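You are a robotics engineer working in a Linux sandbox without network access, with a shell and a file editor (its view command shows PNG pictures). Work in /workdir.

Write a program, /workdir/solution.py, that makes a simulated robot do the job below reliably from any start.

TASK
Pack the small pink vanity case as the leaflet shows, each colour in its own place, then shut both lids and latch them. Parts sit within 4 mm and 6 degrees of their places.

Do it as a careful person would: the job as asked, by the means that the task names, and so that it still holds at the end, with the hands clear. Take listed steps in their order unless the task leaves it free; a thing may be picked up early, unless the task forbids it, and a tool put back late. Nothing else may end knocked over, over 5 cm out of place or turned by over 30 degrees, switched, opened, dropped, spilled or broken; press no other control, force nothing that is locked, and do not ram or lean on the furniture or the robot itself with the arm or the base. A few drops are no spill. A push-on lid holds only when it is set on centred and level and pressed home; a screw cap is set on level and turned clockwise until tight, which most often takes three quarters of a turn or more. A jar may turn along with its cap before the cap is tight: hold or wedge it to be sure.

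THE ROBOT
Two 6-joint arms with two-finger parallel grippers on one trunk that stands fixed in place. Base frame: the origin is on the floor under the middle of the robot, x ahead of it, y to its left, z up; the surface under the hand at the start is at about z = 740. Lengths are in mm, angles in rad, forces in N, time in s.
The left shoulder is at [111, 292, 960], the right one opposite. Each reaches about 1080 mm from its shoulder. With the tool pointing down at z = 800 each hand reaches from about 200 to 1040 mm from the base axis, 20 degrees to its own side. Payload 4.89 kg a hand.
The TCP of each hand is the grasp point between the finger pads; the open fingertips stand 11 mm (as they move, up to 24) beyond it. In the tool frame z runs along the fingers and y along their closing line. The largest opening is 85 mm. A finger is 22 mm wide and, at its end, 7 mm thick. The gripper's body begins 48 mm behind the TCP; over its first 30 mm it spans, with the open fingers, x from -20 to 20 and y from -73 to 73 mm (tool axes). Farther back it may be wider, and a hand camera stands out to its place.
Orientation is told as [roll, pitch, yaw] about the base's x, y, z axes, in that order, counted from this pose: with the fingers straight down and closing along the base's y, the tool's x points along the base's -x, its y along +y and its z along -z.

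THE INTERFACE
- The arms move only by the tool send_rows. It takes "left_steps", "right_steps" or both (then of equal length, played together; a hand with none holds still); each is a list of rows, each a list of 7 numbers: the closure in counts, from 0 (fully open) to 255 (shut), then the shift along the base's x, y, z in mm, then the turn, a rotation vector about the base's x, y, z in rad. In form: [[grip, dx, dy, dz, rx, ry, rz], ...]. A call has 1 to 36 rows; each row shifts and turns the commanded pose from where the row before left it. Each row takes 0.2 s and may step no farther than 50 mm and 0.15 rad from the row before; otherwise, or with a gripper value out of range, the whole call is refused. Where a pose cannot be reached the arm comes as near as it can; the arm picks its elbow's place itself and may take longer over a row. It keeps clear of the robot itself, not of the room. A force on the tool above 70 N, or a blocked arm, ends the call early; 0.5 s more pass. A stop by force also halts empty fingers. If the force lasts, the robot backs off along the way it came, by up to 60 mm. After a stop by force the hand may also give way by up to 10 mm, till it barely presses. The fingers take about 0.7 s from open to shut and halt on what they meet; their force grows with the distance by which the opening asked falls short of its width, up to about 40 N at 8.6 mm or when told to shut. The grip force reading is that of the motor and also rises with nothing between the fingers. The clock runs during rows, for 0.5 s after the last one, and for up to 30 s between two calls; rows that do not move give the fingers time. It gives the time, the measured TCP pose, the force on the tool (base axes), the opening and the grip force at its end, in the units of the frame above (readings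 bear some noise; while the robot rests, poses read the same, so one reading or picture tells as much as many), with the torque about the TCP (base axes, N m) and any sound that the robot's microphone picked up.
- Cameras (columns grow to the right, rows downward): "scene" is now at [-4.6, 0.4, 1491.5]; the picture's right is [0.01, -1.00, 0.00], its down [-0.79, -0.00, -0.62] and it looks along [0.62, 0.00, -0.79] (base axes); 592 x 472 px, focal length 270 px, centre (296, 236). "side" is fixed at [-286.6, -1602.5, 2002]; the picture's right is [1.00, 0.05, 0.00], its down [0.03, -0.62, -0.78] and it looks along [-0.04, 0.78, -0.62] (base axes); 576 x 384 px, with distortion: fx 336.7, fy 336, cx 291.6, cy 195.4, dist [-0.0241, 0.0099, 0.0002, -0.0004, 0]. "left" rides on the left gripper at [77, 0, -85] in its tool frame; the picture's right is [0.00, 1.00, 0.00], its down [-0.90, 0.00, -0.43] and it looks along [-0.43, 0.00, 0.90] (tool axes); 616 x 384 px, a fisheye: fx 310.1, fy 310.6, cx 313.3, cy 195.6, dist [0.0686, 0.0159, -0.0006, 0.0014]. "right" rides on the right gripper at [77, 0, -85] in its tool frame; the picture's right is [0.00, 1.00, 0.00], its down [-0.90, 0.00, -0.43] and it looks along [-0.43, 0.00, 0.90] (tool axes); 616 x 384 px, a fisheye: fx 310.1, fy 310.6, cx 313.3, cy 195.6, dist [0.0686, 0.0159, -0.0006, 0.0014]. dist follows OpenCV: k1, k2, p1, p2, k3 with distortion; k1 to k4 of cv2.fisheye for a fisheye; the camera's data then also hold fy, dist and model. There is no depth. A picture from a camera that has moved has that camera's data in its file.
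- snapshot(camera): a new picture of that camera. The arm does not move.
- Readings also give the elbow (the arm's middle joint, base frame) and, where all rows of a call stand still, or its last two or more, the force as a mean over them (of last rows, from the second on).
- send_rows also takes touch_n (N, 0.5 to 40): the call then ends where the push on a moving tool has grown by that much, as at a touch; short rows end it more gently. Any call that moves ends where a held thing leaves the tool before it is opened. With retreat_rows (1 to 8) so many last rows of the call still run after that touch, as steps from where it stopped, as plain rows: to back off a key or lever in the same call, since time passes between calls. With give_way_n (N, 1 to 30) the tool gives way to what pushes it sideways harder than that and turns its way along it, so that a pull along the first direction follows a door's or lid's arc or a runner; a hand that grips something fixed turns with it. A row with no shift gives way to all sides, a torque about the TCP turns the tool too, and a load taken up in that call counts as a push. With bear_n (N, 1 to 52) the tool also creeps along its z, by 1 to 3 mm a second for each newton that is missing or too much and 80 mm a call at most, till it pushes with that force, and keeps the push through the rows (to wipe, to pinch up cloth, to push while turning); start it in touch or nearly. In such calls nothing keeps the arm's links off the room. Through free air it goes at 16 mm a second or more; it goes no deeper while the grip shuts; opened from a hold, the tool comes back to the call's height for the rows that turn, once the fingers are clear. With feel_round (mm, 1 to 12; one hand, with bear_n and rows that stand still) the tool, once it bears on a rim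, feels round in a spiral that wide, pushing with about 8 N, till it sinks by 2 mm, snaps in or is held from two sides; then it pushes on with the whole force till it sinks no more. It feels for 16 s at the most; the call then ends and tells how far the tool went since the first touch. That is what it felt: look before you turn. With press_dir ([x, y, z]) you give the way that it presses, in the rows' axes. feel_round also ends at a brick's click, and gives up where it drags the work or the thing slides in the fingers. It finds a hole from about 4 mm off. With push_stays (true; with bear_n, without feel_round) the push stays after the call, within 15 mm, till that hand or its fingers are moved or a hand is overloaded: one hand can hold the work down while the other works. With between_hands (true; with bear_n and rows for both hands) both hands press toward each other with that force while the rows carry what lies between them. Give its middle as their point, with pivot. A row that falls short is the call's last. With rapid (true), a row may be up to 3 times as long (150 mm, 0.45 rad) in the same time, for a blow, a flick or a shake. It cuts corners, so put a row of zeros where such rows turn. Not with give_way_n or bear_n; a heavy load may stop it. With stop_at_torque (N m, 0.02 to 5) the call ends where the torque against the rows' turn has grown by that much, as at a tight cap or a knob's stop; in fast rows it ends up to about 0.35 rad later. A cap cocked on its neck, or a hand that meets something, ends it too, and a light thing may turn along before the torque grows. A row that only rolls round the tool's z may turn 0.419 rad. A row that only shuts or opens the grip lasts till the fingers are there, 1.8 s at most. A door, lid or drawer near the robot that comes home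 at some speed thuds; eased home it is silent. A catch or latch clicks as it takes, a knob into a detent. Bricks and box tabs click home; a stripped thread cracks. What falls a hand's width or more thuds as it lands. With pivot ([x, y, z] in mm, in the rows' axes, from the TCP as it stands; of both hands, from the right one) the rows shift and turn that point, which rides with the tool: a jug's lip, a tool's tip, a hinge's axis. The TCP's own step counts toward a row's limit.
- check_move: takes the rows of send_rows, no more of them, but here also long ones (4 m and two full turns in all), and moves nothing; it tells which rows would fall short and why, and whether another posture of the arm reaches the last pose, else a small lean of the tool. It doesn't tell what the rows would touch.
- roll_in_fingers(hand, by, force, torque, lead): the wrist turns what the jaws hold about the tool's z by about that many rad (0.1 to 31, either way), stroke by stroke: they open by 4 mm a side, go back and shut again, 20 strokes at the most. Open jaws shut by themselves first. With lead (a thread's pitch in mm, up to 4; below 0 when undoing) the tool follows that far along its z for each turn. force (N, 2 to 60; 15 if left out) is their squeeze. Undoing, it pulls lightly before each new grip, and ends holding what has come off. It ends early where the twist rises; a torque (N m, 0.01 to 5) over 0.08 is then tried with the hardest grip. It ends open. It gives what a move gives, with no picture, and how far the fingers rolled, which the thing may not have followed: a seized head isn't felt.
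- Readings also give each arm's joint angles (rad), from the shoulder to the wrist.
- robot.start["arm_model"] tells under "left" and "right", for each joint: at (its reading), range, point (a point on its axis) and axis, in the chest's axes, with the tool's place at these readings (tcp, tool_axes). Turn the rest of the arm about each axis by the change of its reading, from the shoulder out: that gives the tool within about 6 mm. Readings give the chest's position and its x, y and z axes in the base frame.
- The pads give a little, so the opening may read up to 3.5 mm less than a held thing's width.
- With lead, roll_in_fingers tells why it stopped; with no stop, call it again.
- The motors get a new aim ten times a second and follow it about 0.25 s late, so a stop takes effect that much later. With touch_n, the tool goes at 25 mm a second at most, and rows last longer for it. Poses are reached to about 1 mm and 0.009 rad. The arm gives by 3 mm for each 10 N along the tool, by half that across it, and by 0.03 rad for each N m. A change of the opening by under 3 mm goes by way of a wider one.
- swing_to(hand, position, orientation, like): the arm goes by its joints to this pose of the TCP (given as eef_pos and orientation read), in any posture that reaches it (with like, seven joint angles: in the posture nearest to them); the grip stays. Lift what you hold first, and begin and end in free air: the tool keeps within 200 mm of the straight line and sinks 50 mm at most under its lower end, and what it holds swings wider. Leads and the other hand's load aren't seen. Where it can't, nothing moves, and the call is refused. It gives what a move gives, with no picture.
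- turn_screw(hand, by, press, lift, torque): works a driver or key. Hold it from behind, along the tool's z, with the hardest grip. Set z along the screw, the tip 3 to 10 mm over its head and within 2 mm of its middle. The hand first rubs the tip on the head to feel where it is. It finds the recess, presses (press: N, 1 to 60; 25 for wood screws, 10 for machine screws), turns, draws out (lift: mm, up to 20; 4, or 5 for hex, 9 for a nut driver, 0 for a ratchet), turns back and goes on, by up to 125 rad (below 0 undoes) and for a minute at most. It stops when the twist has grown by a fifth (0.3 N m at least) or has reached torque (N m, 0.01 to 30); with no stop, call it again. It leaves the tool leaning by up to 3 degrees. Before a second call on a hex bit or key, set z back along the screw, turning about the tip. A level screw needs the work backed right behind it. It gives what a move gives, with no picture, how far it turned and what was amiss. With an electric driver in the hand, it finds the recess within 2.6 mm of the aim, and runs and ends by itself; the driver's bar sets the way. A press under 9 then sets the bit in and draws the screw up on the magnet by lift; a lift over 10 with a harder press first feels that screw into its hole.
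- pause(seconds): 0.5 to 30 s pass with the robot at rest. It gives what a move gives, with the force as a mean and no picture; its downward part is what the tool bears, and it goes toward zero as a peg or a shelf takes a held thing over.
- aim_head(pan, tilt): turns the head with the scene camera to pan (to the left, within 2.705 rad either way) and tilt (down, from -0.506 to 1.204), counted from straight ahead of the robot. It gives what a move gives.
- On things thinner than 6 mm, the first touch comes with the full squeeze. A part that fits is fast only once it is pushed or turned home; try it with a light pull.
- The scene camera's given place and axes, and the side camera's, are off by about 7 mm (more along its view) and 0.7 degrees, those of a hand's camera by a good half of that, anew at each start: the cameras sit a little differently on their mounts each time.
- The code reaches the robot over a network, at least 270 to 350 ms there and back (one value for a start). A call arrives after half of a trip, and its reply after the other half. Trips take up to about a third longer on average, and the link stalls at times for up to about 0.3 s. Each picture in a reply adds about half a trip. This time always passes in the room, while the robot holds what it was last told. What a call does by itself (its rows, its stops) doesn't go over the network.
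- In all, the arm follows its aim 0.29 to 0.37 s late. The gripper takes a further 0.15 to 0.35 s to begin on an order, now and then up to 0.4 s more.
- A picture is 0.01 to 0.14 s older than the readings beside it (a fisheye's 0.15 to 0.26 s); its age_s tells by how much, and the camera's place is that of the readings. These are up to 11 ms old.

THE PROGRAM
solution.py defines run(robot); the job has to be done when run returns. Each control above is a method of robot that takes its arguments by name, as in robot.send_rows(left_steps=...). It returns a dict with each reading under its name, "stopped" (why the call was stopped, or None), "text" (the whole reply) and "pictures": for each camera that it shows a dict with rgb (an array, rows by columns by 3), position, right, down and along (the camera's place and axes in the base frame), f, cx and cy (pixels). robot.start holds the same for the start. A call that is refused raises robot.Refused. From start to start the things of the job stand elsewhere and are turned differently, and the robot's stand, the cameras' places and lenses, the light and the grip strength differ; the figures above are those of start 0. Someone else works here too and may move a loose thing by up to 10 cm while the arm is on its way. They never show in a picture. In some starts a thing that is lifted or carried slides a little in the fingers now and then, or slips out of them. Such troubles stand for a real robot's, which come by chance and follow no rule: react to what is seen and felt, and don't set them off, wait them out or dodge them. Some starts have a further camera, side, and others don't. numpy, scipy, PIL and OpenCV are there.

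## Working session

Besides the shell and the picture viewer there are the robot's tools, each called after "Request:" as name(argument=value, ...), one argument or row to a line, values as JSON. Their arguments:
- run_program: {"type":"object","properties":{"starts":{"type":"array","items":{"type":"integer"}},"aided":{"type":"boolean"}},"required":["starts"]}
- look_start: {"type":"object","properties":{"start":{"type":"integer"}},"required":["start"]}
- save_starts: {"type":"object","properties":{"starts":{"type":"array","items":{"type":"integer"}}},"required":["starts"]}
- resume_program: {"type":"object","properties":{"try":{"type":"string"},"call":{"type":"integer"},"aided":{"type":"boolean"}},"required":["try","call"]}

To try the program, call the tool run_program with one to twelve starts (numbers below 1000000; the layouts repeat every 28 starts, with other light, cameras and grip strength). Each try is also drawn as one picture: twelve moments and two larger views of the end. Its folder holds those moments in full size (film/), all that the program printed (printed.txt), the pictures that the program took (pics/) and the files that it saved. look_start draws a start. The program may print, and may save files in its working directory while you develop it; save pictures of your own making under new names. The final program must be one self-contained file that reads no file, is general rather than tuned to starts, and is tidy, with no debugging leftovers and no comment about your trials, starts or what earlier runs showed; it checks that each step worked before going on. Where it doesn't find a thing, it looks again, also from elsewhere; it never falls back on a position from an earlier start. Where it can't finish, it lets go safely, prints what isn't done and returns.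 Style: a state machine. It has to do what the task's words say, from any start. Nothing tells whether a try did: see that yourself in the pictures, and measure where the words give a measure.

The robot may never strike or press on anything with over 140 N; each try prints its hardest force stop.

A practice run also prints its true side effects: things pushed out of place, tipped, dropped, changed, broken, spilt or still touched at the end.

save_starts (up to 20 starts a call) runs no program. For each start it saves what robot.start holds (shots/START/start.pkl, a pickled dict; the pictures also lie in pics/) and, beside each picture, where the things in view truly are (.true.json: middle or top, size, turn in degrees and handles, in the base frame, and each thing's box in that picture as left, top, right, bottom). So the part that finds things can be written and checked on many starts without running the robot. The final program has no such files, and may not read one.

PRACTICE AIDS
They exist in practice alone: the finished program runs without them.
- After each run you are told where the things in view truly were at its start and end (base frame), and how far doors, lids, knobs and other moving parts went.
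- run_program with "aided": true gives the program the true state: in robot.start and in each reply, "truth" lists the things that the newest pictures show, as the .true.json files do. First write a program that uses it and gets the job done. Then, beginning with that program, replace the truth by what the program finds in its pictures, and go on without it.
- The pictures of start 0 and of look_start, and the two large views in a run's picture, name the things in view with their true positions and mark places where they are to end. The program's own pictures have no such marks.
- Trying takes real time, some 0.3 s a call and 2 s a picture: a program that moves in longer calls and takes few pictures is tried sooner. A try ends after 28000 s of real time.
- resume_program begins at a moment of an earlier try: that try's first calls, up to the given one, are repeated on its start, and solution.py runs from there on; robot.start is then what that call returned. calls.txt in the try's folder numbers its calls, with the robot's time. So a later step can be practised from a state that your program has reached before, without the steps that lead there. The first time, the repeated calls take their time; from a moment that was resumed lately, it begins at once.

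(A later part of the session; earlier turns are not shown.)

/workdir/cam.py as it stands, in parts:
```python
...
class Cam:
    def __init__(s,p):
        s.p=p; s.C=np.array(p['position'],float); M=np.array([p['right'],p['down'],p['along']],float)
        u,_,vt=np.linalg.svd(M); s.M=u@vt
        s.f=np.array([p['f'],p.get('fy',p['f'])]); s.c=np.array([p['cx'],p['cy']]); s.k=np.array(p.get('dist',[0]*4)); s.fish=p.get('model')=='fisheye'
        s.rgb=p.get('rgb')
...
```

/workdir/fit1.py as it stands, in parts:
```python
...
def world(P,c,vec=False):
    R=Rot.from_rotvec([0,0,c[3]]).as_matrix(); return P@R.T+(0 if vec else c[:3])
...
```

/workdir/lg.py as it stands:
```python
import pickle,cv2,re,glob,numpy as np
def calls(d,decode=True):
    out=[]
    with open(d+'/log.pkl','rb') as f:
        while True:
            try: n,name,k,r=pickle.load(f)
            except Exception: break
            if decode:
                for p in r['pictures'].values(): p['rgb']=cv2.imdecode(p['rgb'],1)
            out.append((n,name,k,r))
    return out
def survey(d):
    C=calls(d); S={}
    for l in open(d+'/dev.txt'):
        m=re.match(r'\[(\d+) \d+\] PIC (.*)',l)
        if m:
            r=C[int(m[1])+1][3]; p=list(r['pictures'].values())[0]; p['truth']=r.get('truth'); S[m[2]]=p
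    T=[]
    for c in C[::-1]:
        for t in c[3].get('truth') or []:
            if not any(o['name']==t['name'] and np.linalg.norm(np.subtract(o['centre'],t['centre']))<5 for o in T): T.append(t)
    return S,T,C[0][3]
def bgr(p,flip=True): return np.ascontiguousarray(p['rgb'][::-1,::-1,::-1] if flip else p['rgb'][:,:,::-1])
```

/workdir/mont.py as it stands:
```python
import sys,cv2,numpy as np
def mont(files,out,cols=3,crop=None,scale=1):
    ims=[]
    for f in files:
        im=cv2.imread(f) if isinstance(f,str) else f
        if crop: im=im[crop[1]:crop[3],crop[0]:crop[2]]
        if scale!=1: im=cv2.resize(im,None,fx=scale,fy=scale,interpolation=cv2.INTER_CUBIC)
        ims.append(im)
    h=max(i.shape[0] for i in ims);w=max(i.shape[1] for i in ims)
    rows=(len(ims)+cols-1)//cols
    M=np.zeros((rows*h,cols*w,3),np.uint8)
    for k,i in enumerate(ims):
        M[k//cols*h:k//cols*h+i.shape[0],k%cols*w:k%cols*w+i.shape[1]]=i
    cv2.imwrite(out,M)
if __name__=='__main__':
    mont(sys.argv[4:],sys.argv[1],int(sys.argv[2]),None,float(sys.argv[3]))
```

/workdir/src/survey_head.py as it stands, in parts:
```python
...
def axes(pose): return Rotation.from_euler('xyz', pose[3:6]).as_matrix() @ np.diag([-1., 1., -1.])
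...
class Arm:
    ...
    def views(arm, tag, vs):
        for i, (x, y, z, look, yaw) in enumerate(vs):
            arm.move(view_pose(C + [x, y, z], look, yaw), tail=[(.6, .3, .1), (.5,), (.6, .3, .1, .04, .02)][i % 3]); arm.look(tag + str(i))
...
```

View /workdir/v/a.png

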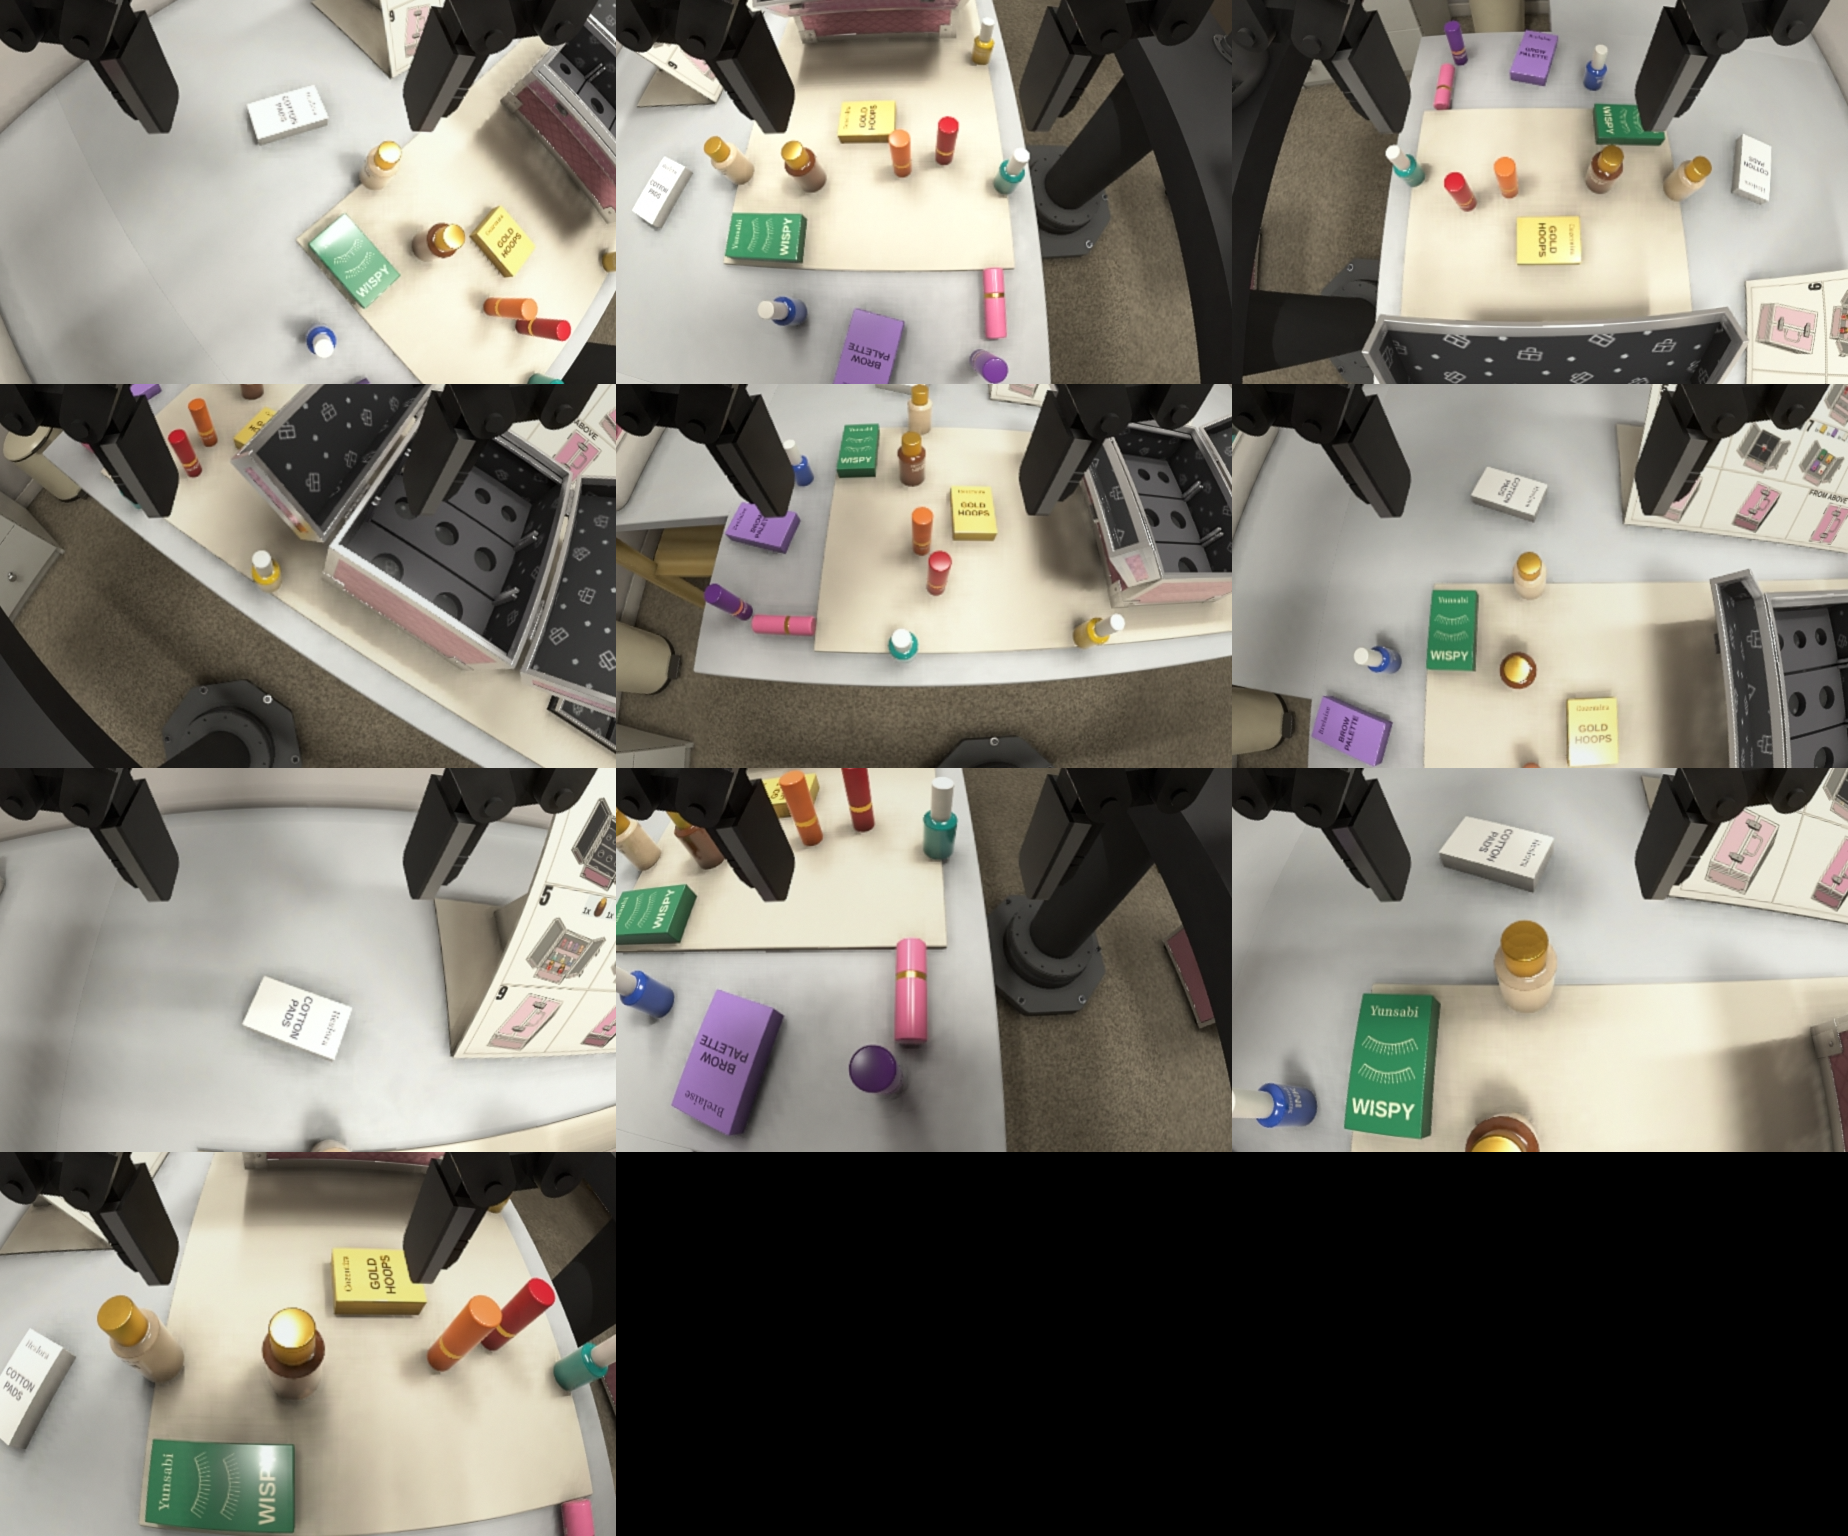

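View /workdir/v/b.png

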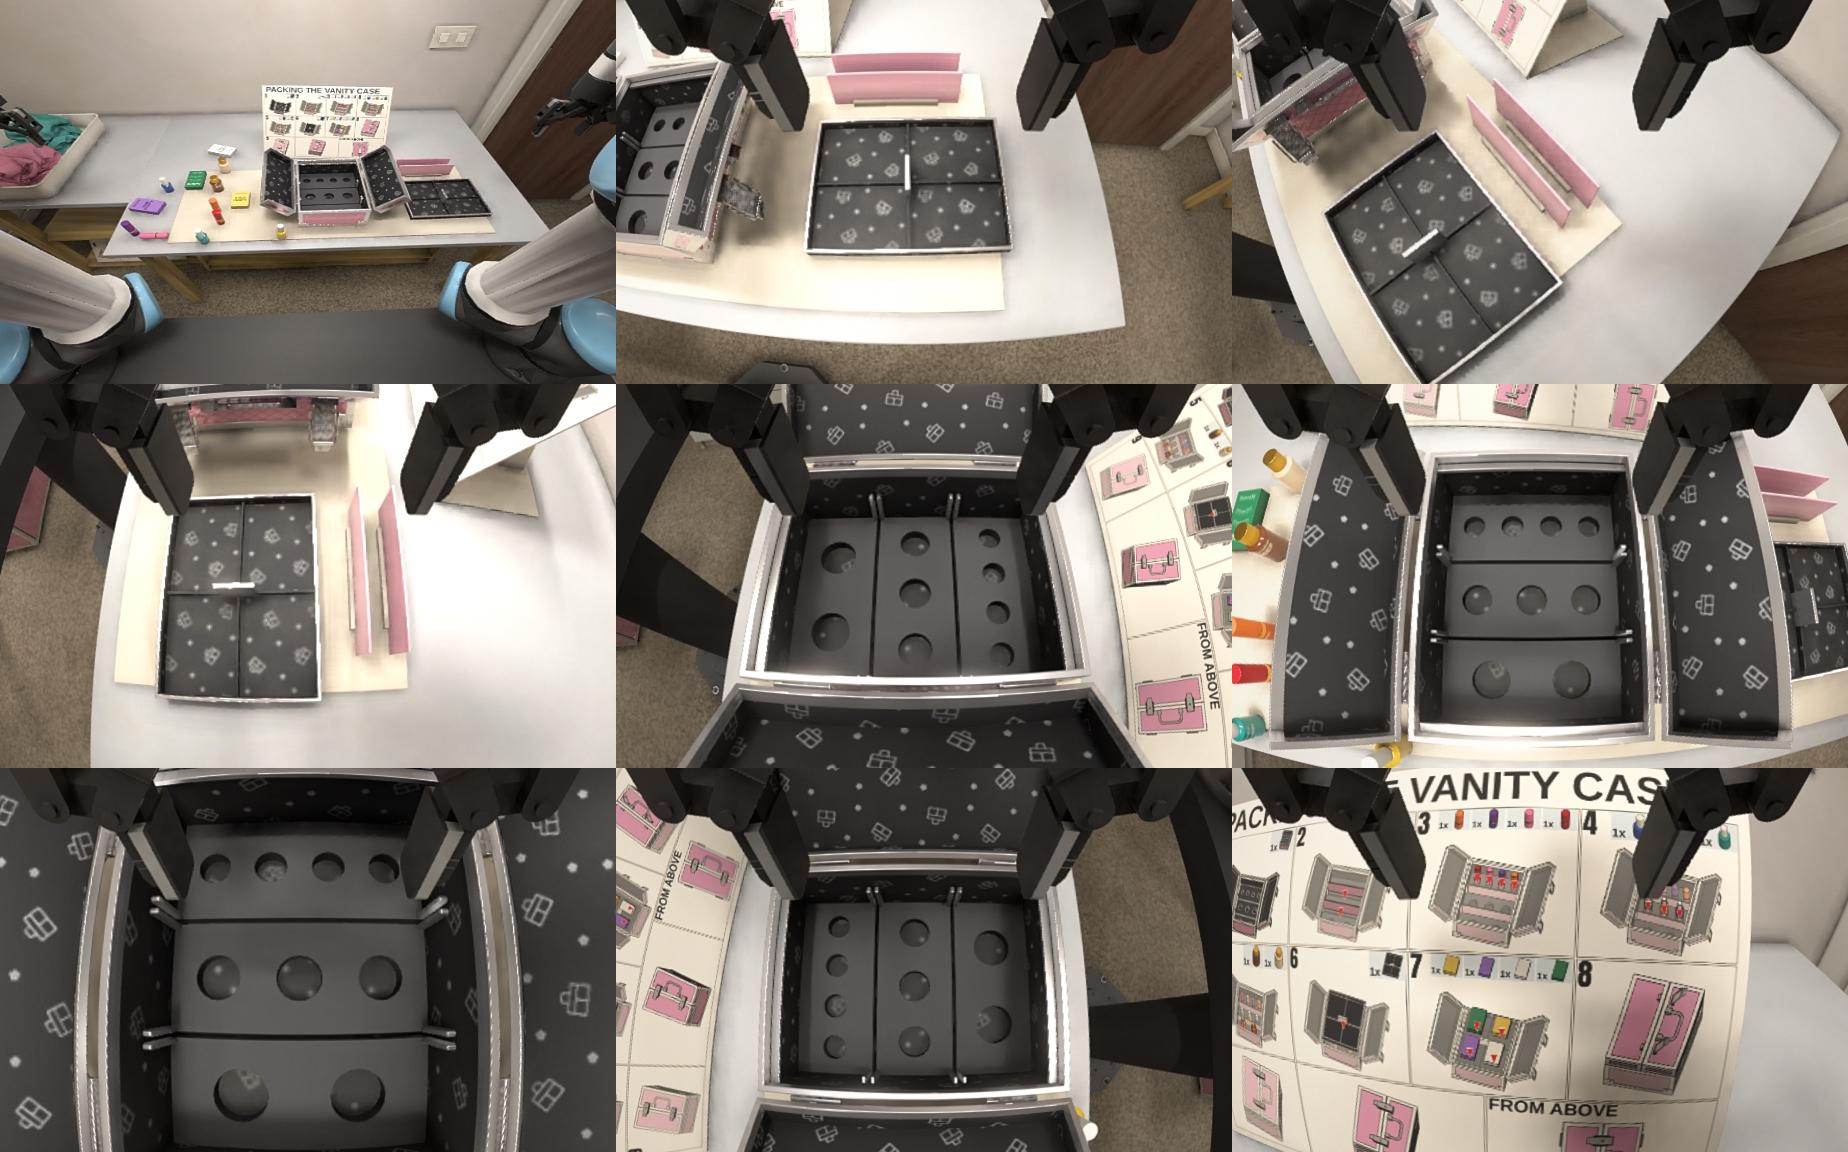

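```bash
cd /workdir; export OMP_NUM_THREADS=1 OPENBLAS_NUM_THREADS=1; python -c "
from lg import *
from mont import mont
ims=[]
for s in range(28,40):
    S,T,st=survey(f'runs/014_start{s}')
    ims.append(bgr(S['leaf0'])[30:310,:520])
mont(ims,'v/a.png',3,scale=1.2)
"
```

```text
(no output)
```

View /workdir/v/a.png

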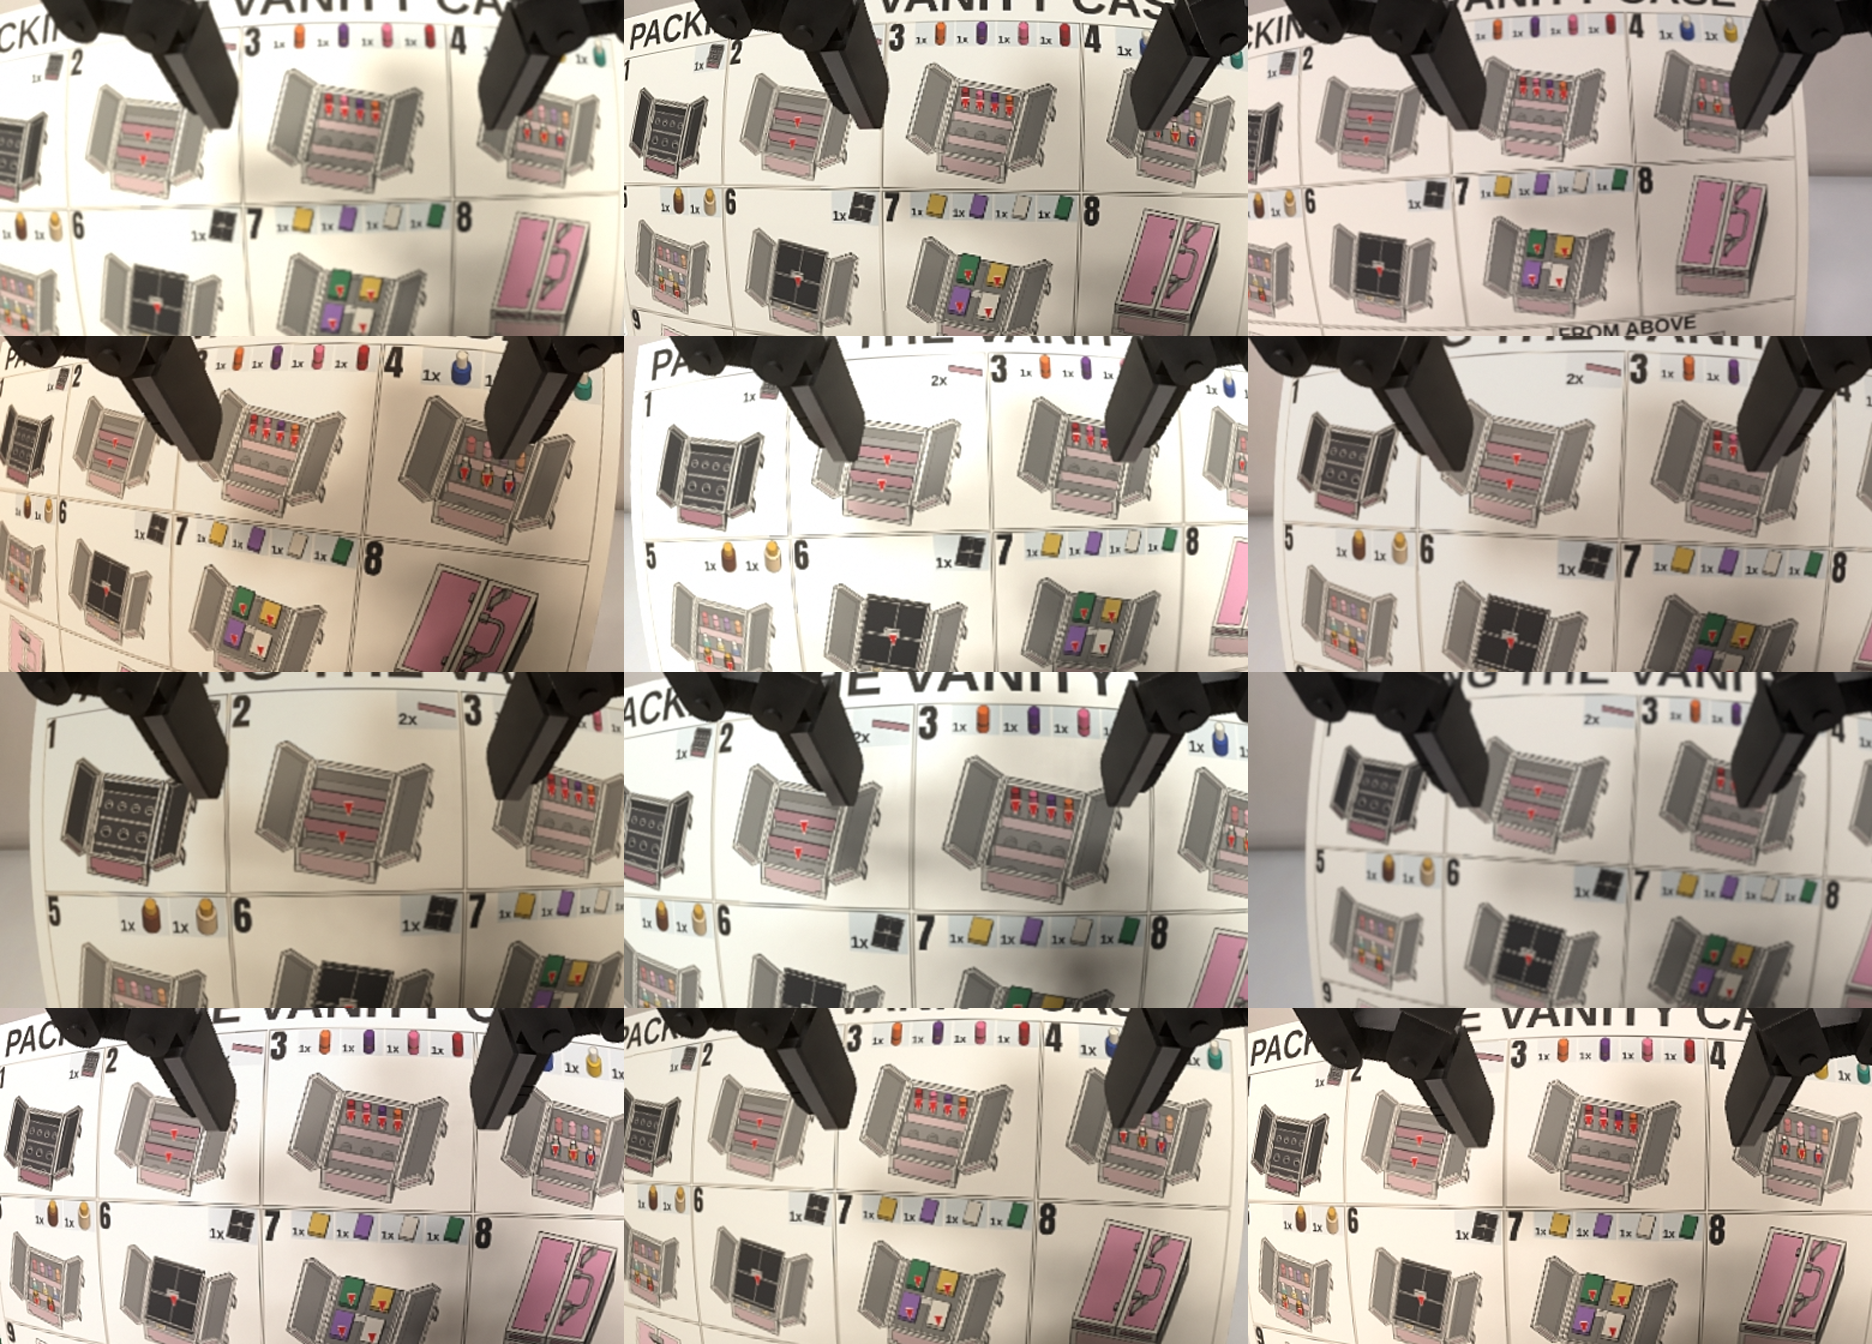

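```bash
cd /workdir; export OMP_NUM_THREADS=1 OPENBLAS_NUM_THREADS=1; cat > src/a_base.py <<'E'
import math

import cv2
import numpy as np
from scipy.optimize import least_squares
from scipy.spatial.transform import Rotation

X, Y, Z = np.eye(3)
QUARTER = math.pi / 2

TABLE, MAT, FLOOR, FOAM, LEDGE, RIM = 740.0, 746.0, 751.0, 764.5, 830.0, 843.0
SLOTS = (40.0, -40.0)
HOLES = ([(81.0, y, 12.0) for y in (63, 21, -21, -63)] + [(0.0, y, 15.5) for y in (56, 0, -56)]
         + [(-81.0, y, 19.0) for y in (40, -40)])


def turn(vector):
    return Rotation.from_rotvec(vector).as_matrix()


def unit(v):
    return v / (np.linalg.norm(v, axis=-1, keepdims=True) + 1e-12)


def wrap(angle, period=2 * math.pi):
    return (angle + period / 2) % period - period / 2


def grid(*ranges):
    return np.stack(np.meshgrid(*ranges, indexing="ij"), -1).reshape(-1, len(ranges)).astype(float)


def span(low, high, step):
    return np.linspace(low, high, max(1, round(abs(high - low) / step)) + 1)


def circle(count):
    angles = np.arange(count) * 2 * math.pi / count
    return np.c_[np.cos(angles), np.sin(angles), np.zeros(count)]


def spread(points, spots):
    """The points, turned and shifted to each row (x, y, yaw) of spots."""
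    c, s = np.cos(spots[:, 2:]), np.sin(spots[:, 2:])
    x, y, z = np.asarray(points, float).T
    return np.stack([spots[:, :1] + c * x - s * y, spots[:, 1:2] + s * x + c * y, z + 0 * c], -1)


class Frame:
    """A place and a turn."""

    def __init__(self, origin=(0, 0, 0), axes=np.eye(3)):
        self.origin, self.axes = np.array(origin, float), np.array(axes, float)

    @staticmethod
    def level(x, y, z=0.0, yaw=0.0):
        return Frame((x, y, z), turn(yaw * Z))

    @property
    def yaw(self):
        return math.atan2(self.axes[1, 0], self.axes[0, 0])

    def out(self, points):
        return np.asarray(points, float) @ self.axes.T + self.origin

    def into(self, points):
        return (np.asarray(points, float) - self.origin) @ self.axes

    def inverse(self):
        return Frame(-self.origin @ self.axes, self.axes.T)

    def nudged(self, change):
        return Frame(self.origin + change[:3], turn(change[3:]) @ self.axes)

    def __matmul__(self, other):
        return Frame(self.out(other.origin), self.axes @ other.axes)


def pixels(image, uv):
    """The image's values at uv, NaN outside it."""
    flat = np.asarray(uv, np.float32).reshape(-1, 2)
    padded = np.resize(flat, (-(-len(flat) // 512), 512, 2))
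    values = cv2.remap(image, padded, None, cv2.INTER_LINEAR, borderValue=(math.nan,) * 4)
    return values.reshape(-1, *image.shape[2:])[:len(flat)].reshape(uv.shape[:-1] + image.shape[2:])


class View:
    """A picture with its camera."""

    def __init__(self, picture):
        u, _, vt = np.linalg.svd(np.array([picture["right"], picture["down"], picture["along"]], float).T)
        self.given = self.camera = Frame(picture["position"], u @ vt)
        self.focal = np.array([picture["f"], picture.get("fy", picture["f"])])
        self.centre = np.array([picture["cx"], picture["cy"]])
        self.fisheye = picture["dist"] if picture.get("model") == "fisheye" else None
        self.rgb = np.asarray(picture["rgb"], np.float32)
        self.grey = self.rgb.mean(2)

    def correct(self, mount, world=Frame()):
        self.camera = world.inverse() @ self.given @ Frame().nudged(mount)
        return self

    def project(self, points):
        q = self.camera.into(points)
        if self.fisheye is None:
            return q[..., :2] / q[..., 2:] * self.focal + self.centre
        r = np.hypot(q[..., 0], q[..., 1]) + 1e-9
        t = np.arctan2(r, q[..., 2])
        t2, k = t * t, self.fisheye
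        bent = t * (1 + t2 * (k[0] + t2 * (k[1] + t2 * (k[2] + t2 * k[3]))))
        return q[..., :2] * (bent / r)[..., None] * self.focal + self.centre

    def sample(self, image, points):
        return pixels(image, self.project(points))

E
cat > src/b_calib.py <<'E'

def find_case(view):
    """The case's rough frame from the head camera: a bright rim round a dark inside, between dark lids."""
    xs, ys = span(-100, 100, 20), span(-70, 70, 20)
    dark = np.r_[grid(xs[3:], ys, [RIM]), grid(xs, (-130, 130), [RIM + 33])]
    bright = np.r_[grid((-122, 122), ys, [RIM]), grid(xs, (-95, 95), [RIM])]
    front = grid([-125], ys[1:-1], (785, 800, 815))
    shade = np.clip(cv2.GaussianBlur(view.grey, (0, 0), 0.7) / np.percentile(view.grey, 85), 0, 0.8)
    pink = np.clip((view.rgb[..., 0] - view.rgb[..., 1]) / (view.grey + 20), 0, 0.25)

    def score(spots):
        lit, unlit, face = (view.sample(image, spread(points, spots)).mean(1)
                            for image, points in ((shade, bright), (shade, dark), (pink, front)))
        return np.nan_to_num(lit - 1.5 * unlit + 2 * face, nan=-9)

    spots = grid(span(300, 800, 5), span(-350, 300, 5), [0])
    spots = spots[score(spots).argmax()] + grid(span(-16, 16, 2), span(-16, 16, 2), span(-0.3, 0.3, 0.02))
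    scores = score(spots)
    x, y, yaw = spots[scores.argmax()]
    dev("case", x, y, yaw, scores.max())
    return Frame.level(x, y, 0, yaw) if scores.max() > 0.3 else None


def foam_marks():
    """Points on the rims of the foam's holes and along its slots, their normals, and which are slots."""
    ring = circle(24)
    slots = grid(SLOTS, span(-70, 70, 5), [FOAM])
    points = np.concatenate([(x, y, FOAM) + r * ring for x, y, r in HOLES] + [slots])
    normals = np.concatenate([ring] * len(HOLES) + [np.tile(X, (len(slots), 1))])
    return points, normals, np.arange(len(points)) >= len(points) - len(slots)


def peaks(response, offsets):
    """For each row, the offset of its highest inner value, and that value (0 at the row's ends)."""
    response = np.nan_to_num(response, nan=-1e3)
    rows, best = np.arange(len(response)), response.argmax(1)
    inner = np.clip(best, 1, len(offsets) - 2)
    a, b, c = (response[rows, inner + k] for k in (-1, 0, 1))
    part = np.clip(0.5 * (a - c) / (a - 2 * b + c - 1e-9), -1, 1)
    return offsets[inner] + part * (offsets[1] - offsets[0]), np.where((best == inner) & (a + c > -500), b, 0)


def foam_offset(view, case):
    """The shift and turn that lay the foam's marks onto this one picture."""
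    points, normals, slot = foam_marks()
    grey = cv2.GaussianBlur(np.log(view.grey + 8), (0, 0), 0.8)

    def best(spots):
        outer, inner = (view.sample(grey, case.out(spread(points + normals * d, spots)))
                        for d in (2.2, -1.5 * ~slot[:, None]))
        return spots[np.nan_to_num(np.clip(outer - inner, -0.15, 0.2)).sum(1).argmax()]

    spot = best(grid(span(-42, 42, 2), span(-42, 42, 2), [0]))
    for reach in (0.12, 0.02):
        spot = best(spot + grid(span(-4, 4, 1), span(-4, 4, 1), np.linspace(-reach, reach, 11)))
    return case @ Frame.level(spot[0], spot[1], 0, spot[2])


def foam_edges(view, case, reach):
    """Where the picture shows the foam's marks: their numbers, pixels and normals in the picture."""
    points, normals, slot = foam_marks()
    offsets = span(-reach, reach, 0.25)
    grey = cv2.GaussianBlur(np.log(view.grey + 8), (0, 0), 0.6)

    def profile(shift):
        return view.sample(grey, case.out(points[:, None] + normals[:, None] * (offsets + shift)[:, None]))

    step, groove = profile(0.7) - profile(-0.7), (profile(2.4) + profile(-2.4)) / 2 - profile(0)
    found, strength = peaks(np.where(slot[:, None], groove, step), offsets)
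    points = points + normals * found[:, None]
    uv = view.project(case.out(points))
    along = unit(view.project(case.out(points + np.cross(normals, Z))) - uv)
    seen = np.flatnonzero(strength > 0.04)
    return seen, uv[seen], along[seen, ::-1] * (1, -1)


def calibrate(views, case):
    """Fits the case's frame and each hand camera's mount to pictures of the foam, given by hand."""
    points, sides = foam_marks()[0], list(views)
    x = np.r_[case.origin, case.yaw, np.zeros(6 * len(sides))]
    doubt = np.r_[1e3, 1e3, 0.1, 1e3, np.tile([8, 8, 8, 0.02, 0.02, 0.02], len(sides))]
    start = x.copy()

    def placed(x):
        return [view.correct(x[4 + 6 * i:10 + 6 * i]) for i, side in enumerate(sides) for view in views[side]]

    def misses(x, edges):
        marks = Frame.level(*x[:4]).out(points)
        return [((view.project(marks[seen]) - uv) * normal).sum(1)
                for view, (seen, uv, normal) in zip(placed(x), edges)]

    for round_, reach in enumerate((3.5, 2.5, 1.75)):
        case = Frame.level(*x[:4])
        edges = [foam_edges(view, case if round_ else foam_offset(view, case), reach) for view in placed(x)]
        x = least_squares(lambda x: np.concatenate(misses(x, edges) + [0.3 * (x - start) / doubt]), x,
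                          loss="soft_l1", f_scale=0.3, x_scale="jac", max_nfev=30).x
    agreeing = [int((abs(miss) < 0.8).sum()) for miss in misses(x, edges)]
    dev("calib", x[:3], x[3] * 1000, x[4:] * np.tile([1, 1, 1, 1e3, 1e3, 1e3], len(sides)), agreeing)
    if min(agreeing) < 70:
        return None
    return Frame.level(x[0], x[1], 0, x[3]), {side: x[4 + 6 * i:10 + 6 * i] for i, side in enumerate(sides)}

E
cat > ld.py <<'E'
import glob,numpy as np,time,pickle,sys
from lg import *
from mont import mont
np.set_printoptions(precision=2,suppress=True,linewidth=200)
VERB=[True]
def dev(*a):
    if VERB[0]: print(*[('%.2f'%x if isinstance(x,float) else x) for x in a])
for f in sorted(glob.glob('/workdir/src/[a-s]_*.py')): exec(compile(open(f).read(),f,'exec'))
E
cat > tc.py <<'E'
from ld import *
out={}
for s in range(28,40):
    S,T,st=survey(f'runs/014_start{s}'); t=time.time()
    c=find_case(View(S['scene']))
    V={h:[View(S[f'cal{h[0].upper()}{i}']) for i in range(4)] for h in('right','left')}
    if len(sys.argv)>1:
        for h in V: calibrate({h:V[h]},c)
    out[s]=calibrate(V,c); print(s,time.time()-t)
pickle.dump({s:(c.origin,c.yaw,m) for s,(c,m) in out.items()},open('cal.pkl','wb'))
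E
timeout 500 python tc.py 1
```

```text
case 510.00 -38.00 0.02 0.7857244
calib [533.08 -45.29  -0.09] -14.80 [-2.16 -0.38 -4.73 -6.29  1.64  8.3 ] [242, 253, 249, 258]
calib [532.71 -45.8   -0.09] 11.36 [  1.47   4.98  -1.86 -10.58  16.83  -6.47] [247, 256, 258, 256]
calib [532.88 -45.53   0.83] 20.75 [ -3.23  -0.79  -5.59  -8.22   7.99 -26.44   2.09   5.18  -2.75 -10.91  16.18 -16.18] [239, 249, 246, 255, 248, 254, 255, 257]
28 14.384693145751953
case 473.00 -45.00 0.02 0.78698146
calib [483.38 -44.96  -0.36] -9.31 [ 7.27  0.39 -2.58 -2.78  9.18  6.2 ] [256, 258, 257, 263]
calib [483.67 -44.46   0.01] -3.33 [-0.73 -1.06 -1.63 -1.21  2.5  10.38] [237, 252, 254, 257]
calib [483.46 -44.77  -1.66] -25.84 [ 7.87  0.87 -1.3  -0.79  5.92 22.21 -1.15 -1.14  0.05  0.44  1.46 33.17] [256, 255, 256, 262, 229, 248, 256, 257]
29 13.073610544204712
case 558.00 -107.00 0.00 0.8012737
calib [582.76 -95.38  -0.12] 12.97 [ -2.4   -0.36  -2.66  -8.2    7.86 -13.43] [247, 256, 257, 261]
calib [583.07 -95.69  -0.02] -0.42 [-0.1   2.2   2.44  1.68 -3.02  2.02] [248, 258, 247, 257]
calib [582.94 -95.56   0.38] -12.88 [-2.45 -0.04 -3.14 -7.87  5.39 12.35  0.31  1.95  2.07  0.76 -5.41 14.14] [243, 256, 256, 260, 248, 257, 248, 257]
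30 11.793056011199951
case 578.00 -30.00 0.02 0.81600124
calib [582.95 -45.    -1.17] -18.11 [-3.54  1.07  8.52  5.77  1.45 19.08] [259, 259, 255, 263]
calib [583.12 -44.74  -0.93] 15.94 [ -0.84  -2.35  10.21  -4.35  13.06 -15.5 ] [253, 258, 256, 258]
calib [582.95 -44.89  -2.15] -8.81 [-3.39  1.18  9.48  6.87  1.97  9.75 -0.94 -2.48 11.42 -3.48 11.02  9.26] [256, 258, 255, 261, 251, 257, 256, 257]
31 10.259231090545654
case 420.00 -37.00 0.00 0.79591346
calib [432.85 -45.61  -0.33] -0.09 [-1.86 -1.08 -3.86 -4.35  4.93  0.79] [253, 254, 248, 258]
calib [433.36 -46.04  -0.13] 13.65 [ -0.55  -2.85   0.63  -2.43   1.48 -19.68] [256, 257, 262, 259]
calib [433.12 -45.87   0.51] -24.74 [-2.08 -0.79 -4.66 -4.53  3.05 25.5   0.42 -3.31  0.04 -3.99 -4.61 17.9 ] [248, 255, 247, 257, 251, 256, 262, 256]
32 9.754061222076416
case 525.00 -138.00 0.00 0.80886996
calib [ 532.85 -144.4    -0.24] -17.16 [ -0.18   3.75   7.98  -3.85 -10.66  15.38] [245, 253, 259, 262]
calib [ 532.81 -145.24   -0.61] -8.81 [ -1.73  -3.43   3.28 -11.65  -1.59   7.03] [247, 254, 258, 255]
calib [ 532.88 -144.78    1.39] -13.24 [ -1.08   3.54   6.4   -6.02  -7.74  12.21  -0.58  -3.58   1.38 -13.94  -5.19  10.55] [244, 250, 258, 261, 246, 241, 255, 255]
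33 8.468647956848145
case 617.00 21.00 0.04 0.77028227
calib [633.14   4.92  -0.18] 7.60 [ -2.5    0.48   5.54  -7.59   2.91 -11.24] [251, 253, 258, 260]
calib [633.43   4.02  -0.89] 22.53 [ -0.46   1.79   0.18  -0.39   4.64 -20.07] [250, 256, 256, 255]
calib [633.31   4.5    1.41] 0.17 [-3.4   0.56  4.01 -9.03  4.58 -3.14  0.9   1.29 -2.01 -3.72 -1.38  1.28] [246, 248, 255, 256, 250, 242, 257, 238]
34 9.653591632843018
case 490.00 -100.00 0.00 0.8201459
calib [483.   -95.19  -0.01] 4.83 [-2.19  0.41 -5.96 -9.44 -0.21 -9.03] [248, 254, 258, 261]
calib [482.8  -94.33  -0.33] -8.91 [-1.72  1.94 -1.16 -1.85  0.22 10.82] [250, 251, 255, 256]
calib [482.86 -94.75  -2.88] 12.84 [ -1.19   0.54  -3.16  -6.39  -2.07 -17.66  -2.97   2.4    1.35   1.5    5.87  -9.91] [246, 254, 257, 261, 250, 252, 256, 251]
35 11.366705656051636
case 575.00 -43.00 0.00 0.7918854
calib [583.09 -44.78  -0.5 ] -15.86 [-0.59  1.98 -3.41 -7.03  1.72 12.5 ] [229, 244, 257, 257]
calib [582.61 -44.45  -0.04] -19.72 [ 2.91 -0.54 -7.91 -5.44  1.19 12.63] [234, 248, 246, 253]
calib [582.85 -44.6   -1.33] 12.10 [ -0.5    1.57  -2.57  -7.11   4.5  -15.42   2.2    0.11  -6.67  -2.44   6.07 -18.77] [231, 246, 258, 256, 234, 246, 250, 246]
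36 9.840224266052246
case 480.00 7.00 0.02 0.81273055
calib [482.42   5.27  -0.05] -3.76 [-4.03 -3.87 -7.21 -7.21  3.26  7.21] [251, 254, 257, 258]
calib [483.19   5.46  -0.75] 4.25 [ 2.32 -4.42  5.91 -2.38  1.03 -7.26] [251, 255, 260, 259]
calib [482.81   5.34  -1.29] -51.98 [-2.99 -3.1  -6.11 -4.   -3.87 54.61  2.94 -4.96  6.5  -3.56 -5.65 48.55] [243, 250, 257, 258, 239, 250, 260, 258]
37 7.560277938842773
case 573.00 -97.00 0.02 0.8223201
calib [583.19 -95.6   -0.56] 12.36 [ -2.59  -2.3    1.4   -4.96   0.91 -10.91] [253, 256, 259, 262]
calib [583.28 -94.91   0.04] 9.62 [-4.74  0.5  11.06 -3.75  0.51 -5.21] [253, 257, 261, 258]
calib [583.18 -95.29  -2.28] 3.92 [-1.73 -2.07  3.08 -2.65 -2.22 -3.11 -5.58  0.53 13.35 -1.36  2.25  0.96] [253, 257, 259, 259, 253, 254, 260, 255]
38 6.543680191040039
case 580.00 -55.00 0.02 0.8295204
calib [582.98 -45.59   0.  ] 17.36 [ -2.99   1.7   -9.84  -6.78  16.09 -13.59] [255, 259, 256, 262]
calib [582.87 -44.84  -0.75] -0.15 [-0.7  -0.34  3.67 -6.79  7.09 -1.31] [257, 260, 255, 261]
calib [582.87 -45.17  -2.82] 11.38 [ -1.81   1.87  -7.08  -3.68  12.32  -8.3   -1.63  -0.11   5.68  -4.33  10.79 -12.17] [254, 257, 256, 256, 256, 259, 255, 259]
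39 10.156946420669556
```

```bash
cd /workdir; export OMP_NUM_THREADS=1 OPENBLAS_NUM_THREADS=1; python - <<'E'
s=open('src/a_base.py').read()
s=s.replace("from scipy.optimize import least_squares\n","")
s=s.replace('''class Frame:
''','''def solve(misses, x, expected, doubt, noise, rounds=4):
    """Robust least squares: small misses(x), with x near what is expected. Also gives x's uncertainty."""
    x = np.array(x, float)
    for _ in range(rounds):
        r = misses(x)
        slope = np.stack([(misses(x + step) - r) / 1e-4 for step in 1e-4 * np.eye(len(x))], 1)
        change = np.zeros(len(x))
        for _ in range(6):
            weighted = slope.T / (noise ** 2 + (r + slope @ change) ** 2 / 4)
            normal = weighted @ slope + np.diag(1 / doubt ** 2)
            change = -np.linalg.solve(normal, weighted @ r + (x - expected) / doubt ** 2)
        x += change
    return x, np.sqrt(np.diag(np.linalg.inv(normal)))


class Frame:
''',1)
open('src/a_base.py','w').write(s)
s=open('src/b_calib.py').read()
s=s.replace('''        x = least_squares(lambda x: np.concatenate(misses(x, edges) + [0.3 * (x - start) / doubt]), x,
                          loss="soft_l1", f_scale=0.3, x_scale="jac", max_nfev=30).x
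''','''        x, sd = solve(lambda x: np.concatenate(misses(x, edges)), x, start, doubt, 0.3, 2)
''').replace("agreeing)\n    if","agreeing, sd[:4] * [1, 1, 1, 1e3])\n    if")
open('src/b_calib.py','w').write(s)
E
timeout 500 python tc.py 1 | cut -c1-220
```

```text
case 510.00 -38.00 0.02 0.7857244
calib [533.08 -45.3   -0.07] -13.46 [-2.19 -0.39 -4.76 -6.35  1.84  6.96] [241, 249, 248, 259] [0.02 0.02 0.09 4.66]
calib [532.71 -45.79  -0.07] 11.97 [  1.5    4.97  -1.9  -10.64  16.82  -7.16] [250, 256, 255, 256] [0.02 0.02 0.09 4.62]
calib [532.87 -45.54   0.3 ] 21.22 [ -3.25  -0.8   -5.1   -7.85   8.09 -26.8    2.06   5.19  -2.26 -10.43  16.35 -16.67] [237, 247, 249, 253, 243, 255, 254, 256] [0.01 0.02 0.08 2.98]
28 11.181017398834229
case 473.00 -45.00 0.02 0.78698146
calib [483.38 -44.98  -0.14] -8.92 [ 7.2   0.35 -2.81 -3.06  9.44  5.84] [256, 258, 257, 263] [0.02 0.02 0.09 3.79]
calib [483.67 -44.47   0.01] -3.44 [-0.73 -1.06 -1.65 -1.22  2.5  10.38] [236, 251, 255, 256] [0.02 0.02 0.09 4.66]
calib [483.48 -44.79  -0.55] -23.15 [ 7.78  0.76 -2.4  -1.98  6.48 19.43 -1.23 -1.17 -1.07 -0.59  1.94 30.67] [255, 257, 256, 260, 231, 250, 255, 256] [0.01 0.02 0.08 2.4 ]
29 11.415708065032959
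case 558.00 -107.00 0.00 0.8012737
calib [582.76 -95.38  -0.1 ] 13.54 [ -2.43  -0.36  -2.69  -8.26   7.98 -14.06] [245, 256, 257, 262] [0.02 0.02 0.09 3.95]
calib [583.08 -95.69  -0.02] 1.09 [-0.11  2.23  2.44  1.76 -2.84  0.52] [248, 258, 247, 257] [0.02 0.02 0.09 4.06]
calib [582.94 -95.56   0.18] -12.69 [-2.45 -0.04 -2.95 -7.72  5.43 12.12  0.3   1.97  2.26  0.98 -5.36 13.94] [240, 256, 256, 260, 245, 256, 249, 258] [0.01 0.01 0.08 2.25]
30 12.33585238456726
case 578.00 -30.00 0.02 0.81600124
calib [582.99 -45.08  -0.21] -23.00 [-3.69  1.06  7.56  4.9   1.41 24.  ] [257, 259, 255, 263] [0.02 0.02 0.09 3.86]
calib [583.13 -44.67  -0.21] 16.89 [ -0.74  -2.35   9.52  -4.93  12.86 -16.49] [252, 258, 257, 257] [0.02 0.02 0.09 3.91]
calib [582.98 -44.89  -0.76] -10.40 [-3.4   1.12  8.11  5.49  1.91 11.2  -0.95 -2.48 10.03 -4.68 10.9  10.88] [252, 259, 255, 262, 246, 257, 257, 257] [0.01 0.01 0.08 2.25]
31 11.51798677444458
case 420.00 -37.00 0.00 0.79591346
calib [432.86 -45.63  -0.13] -1.58 [-1.92 -1.12 -4.06 -4.65  4.98  2.28] [251, 255, 247, 258] [0.02 0.02 0.09 4.71]
calib [433.36 -46.04  -0.09] 11.13 [ -0.51  -2.87   0.58  -2.52   1.16 -17.2 ] [256, 257, 262, 258] [0.02 0.02 0.09 4.16]
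calib [433.12 -45.87   0.24] -25.02 [-2.07 -0.79 -4.41 -4.29  3.01 25.8   0.42 -3.28  0.3  -3.64 -4.61 18.17] [246, 255, 247, 257, 249, 256, 262, 253] [0.01 0.02 0.08 2.69]
32 11.77861213684082
case 525.00 -138.00 0.00 0.80886996
calib [ 532.85 -144.41   -0.11] -15.78 [ -0.21   3.73   7.87  -3.99 -10.41  13.97] [247, 253, 259, 262] [0.02 0.02 0.09 4.37]
calib [ 532.82 -145.2    -0.16] -8.67 [ -1.65  -3.45   2.85 -12.09  -1.81   6.8 ] [251, 253, 258, 255] [0.02 0.02 0.09 4.05]
calib [ 532.86 -144.78    0.45] -14.07 [ -1.04   3.57   7.32  -5.11  -7.96  13.13  -0.59  -3.56   2.26 -13.09  -5.22  11.2 ] [244, 253, 258, 259, 237, 239, 257, 255] [0.01 0.02 0.08 2.52]
33 10.084525108337402
case 617.00 21.00 0.04 0.77028227
calib [633.14   4.92  -0.11] 9.17 [ -2.5    0.46   5.47  -7.73   3.04 -12.77] [250, 252, 258, 259] [0.02 0.02 0.09 4.25]
calib [633.45   4.08  -0.18] 26.64 [ -0.36   1.76  -0.52  -1.15   4.78 -24.24] [245, 256, 256, 257] [0.02 0.02 0.09 4.42]
calib [633.29   4.5    0.43] 0.56 [-3.38  0.56  4.99 -8.18  4.56 -3.45  0.88  1.36 -1.06 -2.61 -1.2   0.8 ] [234, 247, 254, 255, 249, 252, 255, 230] [0.01 0.02 0.08 2.69]
34 9.344201564788818
case 490.00 -100.00 0.00 0.8201459
calib [483.   -95.19  -0.  ] 4.53 [-2.15  0.43 -5.99 -9.37 -0.37 -8.76] [248, 255, 258, 262] [0.02 0.02 0.09 4.36]
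calib [482.8  -94.32  -0.13] -10.00 [-1.67  1.92 -1.36 -2.07  0.   11.92] [251, 251, 255, 256] [0.02 0.02 0.09 4.3 ]
calib [482.9  -94.75  -0.81] 13.10 [ -1.23   0.49  -5.17  -8.19  -1.94 -18.17  -2.9    2.32  -0.67  -0.42   5.6  -10.08] [245, 254, 256, 261, 237, 251, 255, 245] [0.01 0.02 0.08 2.35]
35 10.690982580184937
case 575.00 -43.00 0.00 0.7918854
calib [583.1  -44.8   -0.14] -17.00 [-0.6   1.98 -3.74 -7.29  1.62 13.62] [228, 248, 258, 257] [0.02 0.02 0.09 4.49]
calib [582.61 -44.45  -0.06] -21.18 [ 2.9  -0.54 -7.91 -5.46  1.11 14.09] [237, 247, 248, 253] [0.02 0.02 0.09 4.46]
calib [582.86 -44.59  -0.37] 14.92 [ -0.52   1.58  -3.51  -7.81   4.84 -18.32   2.16   0.06  -7.6   -3.35   6.41 -21.55] [215, 245, 257, 256, 240, 247, 250, 246] [0.01 0.02 0.08 2.68]
36 10.056308031082153
case 480.00 7.00 0.02 0.81273055
calib [482.42   5.26  -0.05] -3.56 [-4.03 -3.86 -7.21 -7.21  3.29  7.02] [251, 254, 257, 259] [0.02 0.02 0.09 4.25]
calib [483.2    5.52  -0.18] 3.79 [ 2.45 -4.43  5.36 -2.93  0.62 -6.86] [254, 255, 260, 259] [0.02 0.02 0.09 4.18]
calib [482.82   5.34  -0.41] -48.77 [-3.06 -3.15 -6.95 -4.89 -3.35 51.39  2.88 -4.99  5.63 -4.34 -5.19 45.38] [242, 250, 257, 258, 227, 252, 259, 260] [0.01 0.02 0.08 2.37]
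37 10.79636263847351
case 573.00 -97.00 0.02 0.8223201
calib [583.2  -95.63  -0.15] 11.56 [ -2.67  -2.31   1.    -5.35   1.07 -10.13] [254, 256, 259, 261] [0.02 0.02 0.09 4.26]
calib [583.28 -94.91   0.04] 9.48 [-4.75  0.48 11.05 -3.79  0.5  -5.1 ] [253, 257, 261, 258] [0.02 0.02 0.09 3.92]
calib [583.21 -95.27  -0.8 ] 1.50 [-1.68 -2.14  1.64 -4.09 -2.56 -0.96 -5.46  0.45 11.9  -2.92  1.62  3.47] [245, 257, 258, 256, 255, 255, 260, 253] [0.01 0.01 0.08 2.36]
38 10.762584209442139
case 580.00 -55.00 0.02 0.8295204
calib [582.99 -45.59  -0.  ] 15.97 [ -2.96   1.72  -9.84  -6.73  15.85 -12.2 ] [255, 259, 256, 262] [0.02 0.02 0.09 4.63]
calib [582.89 -44.79  -0.17] -0.15 [-0.58 -0.39  3.09 -7.5   6.74 -1.35] [258, 260, 255, 261] [0.02 0.02 0.09 3.98]
calib [582.92 -45.17  -0.94] 11.78 [ -1.91   1.78  -8.91  -5.6   12.71  -8.9   -1.6   -0.21   3.86  -6.3   10.68 -12.47] [255, 257, 256, 257, 254, 258, 256, 255] [0.01 0.02 0.08 2.48]
39 8.796001195907593
```

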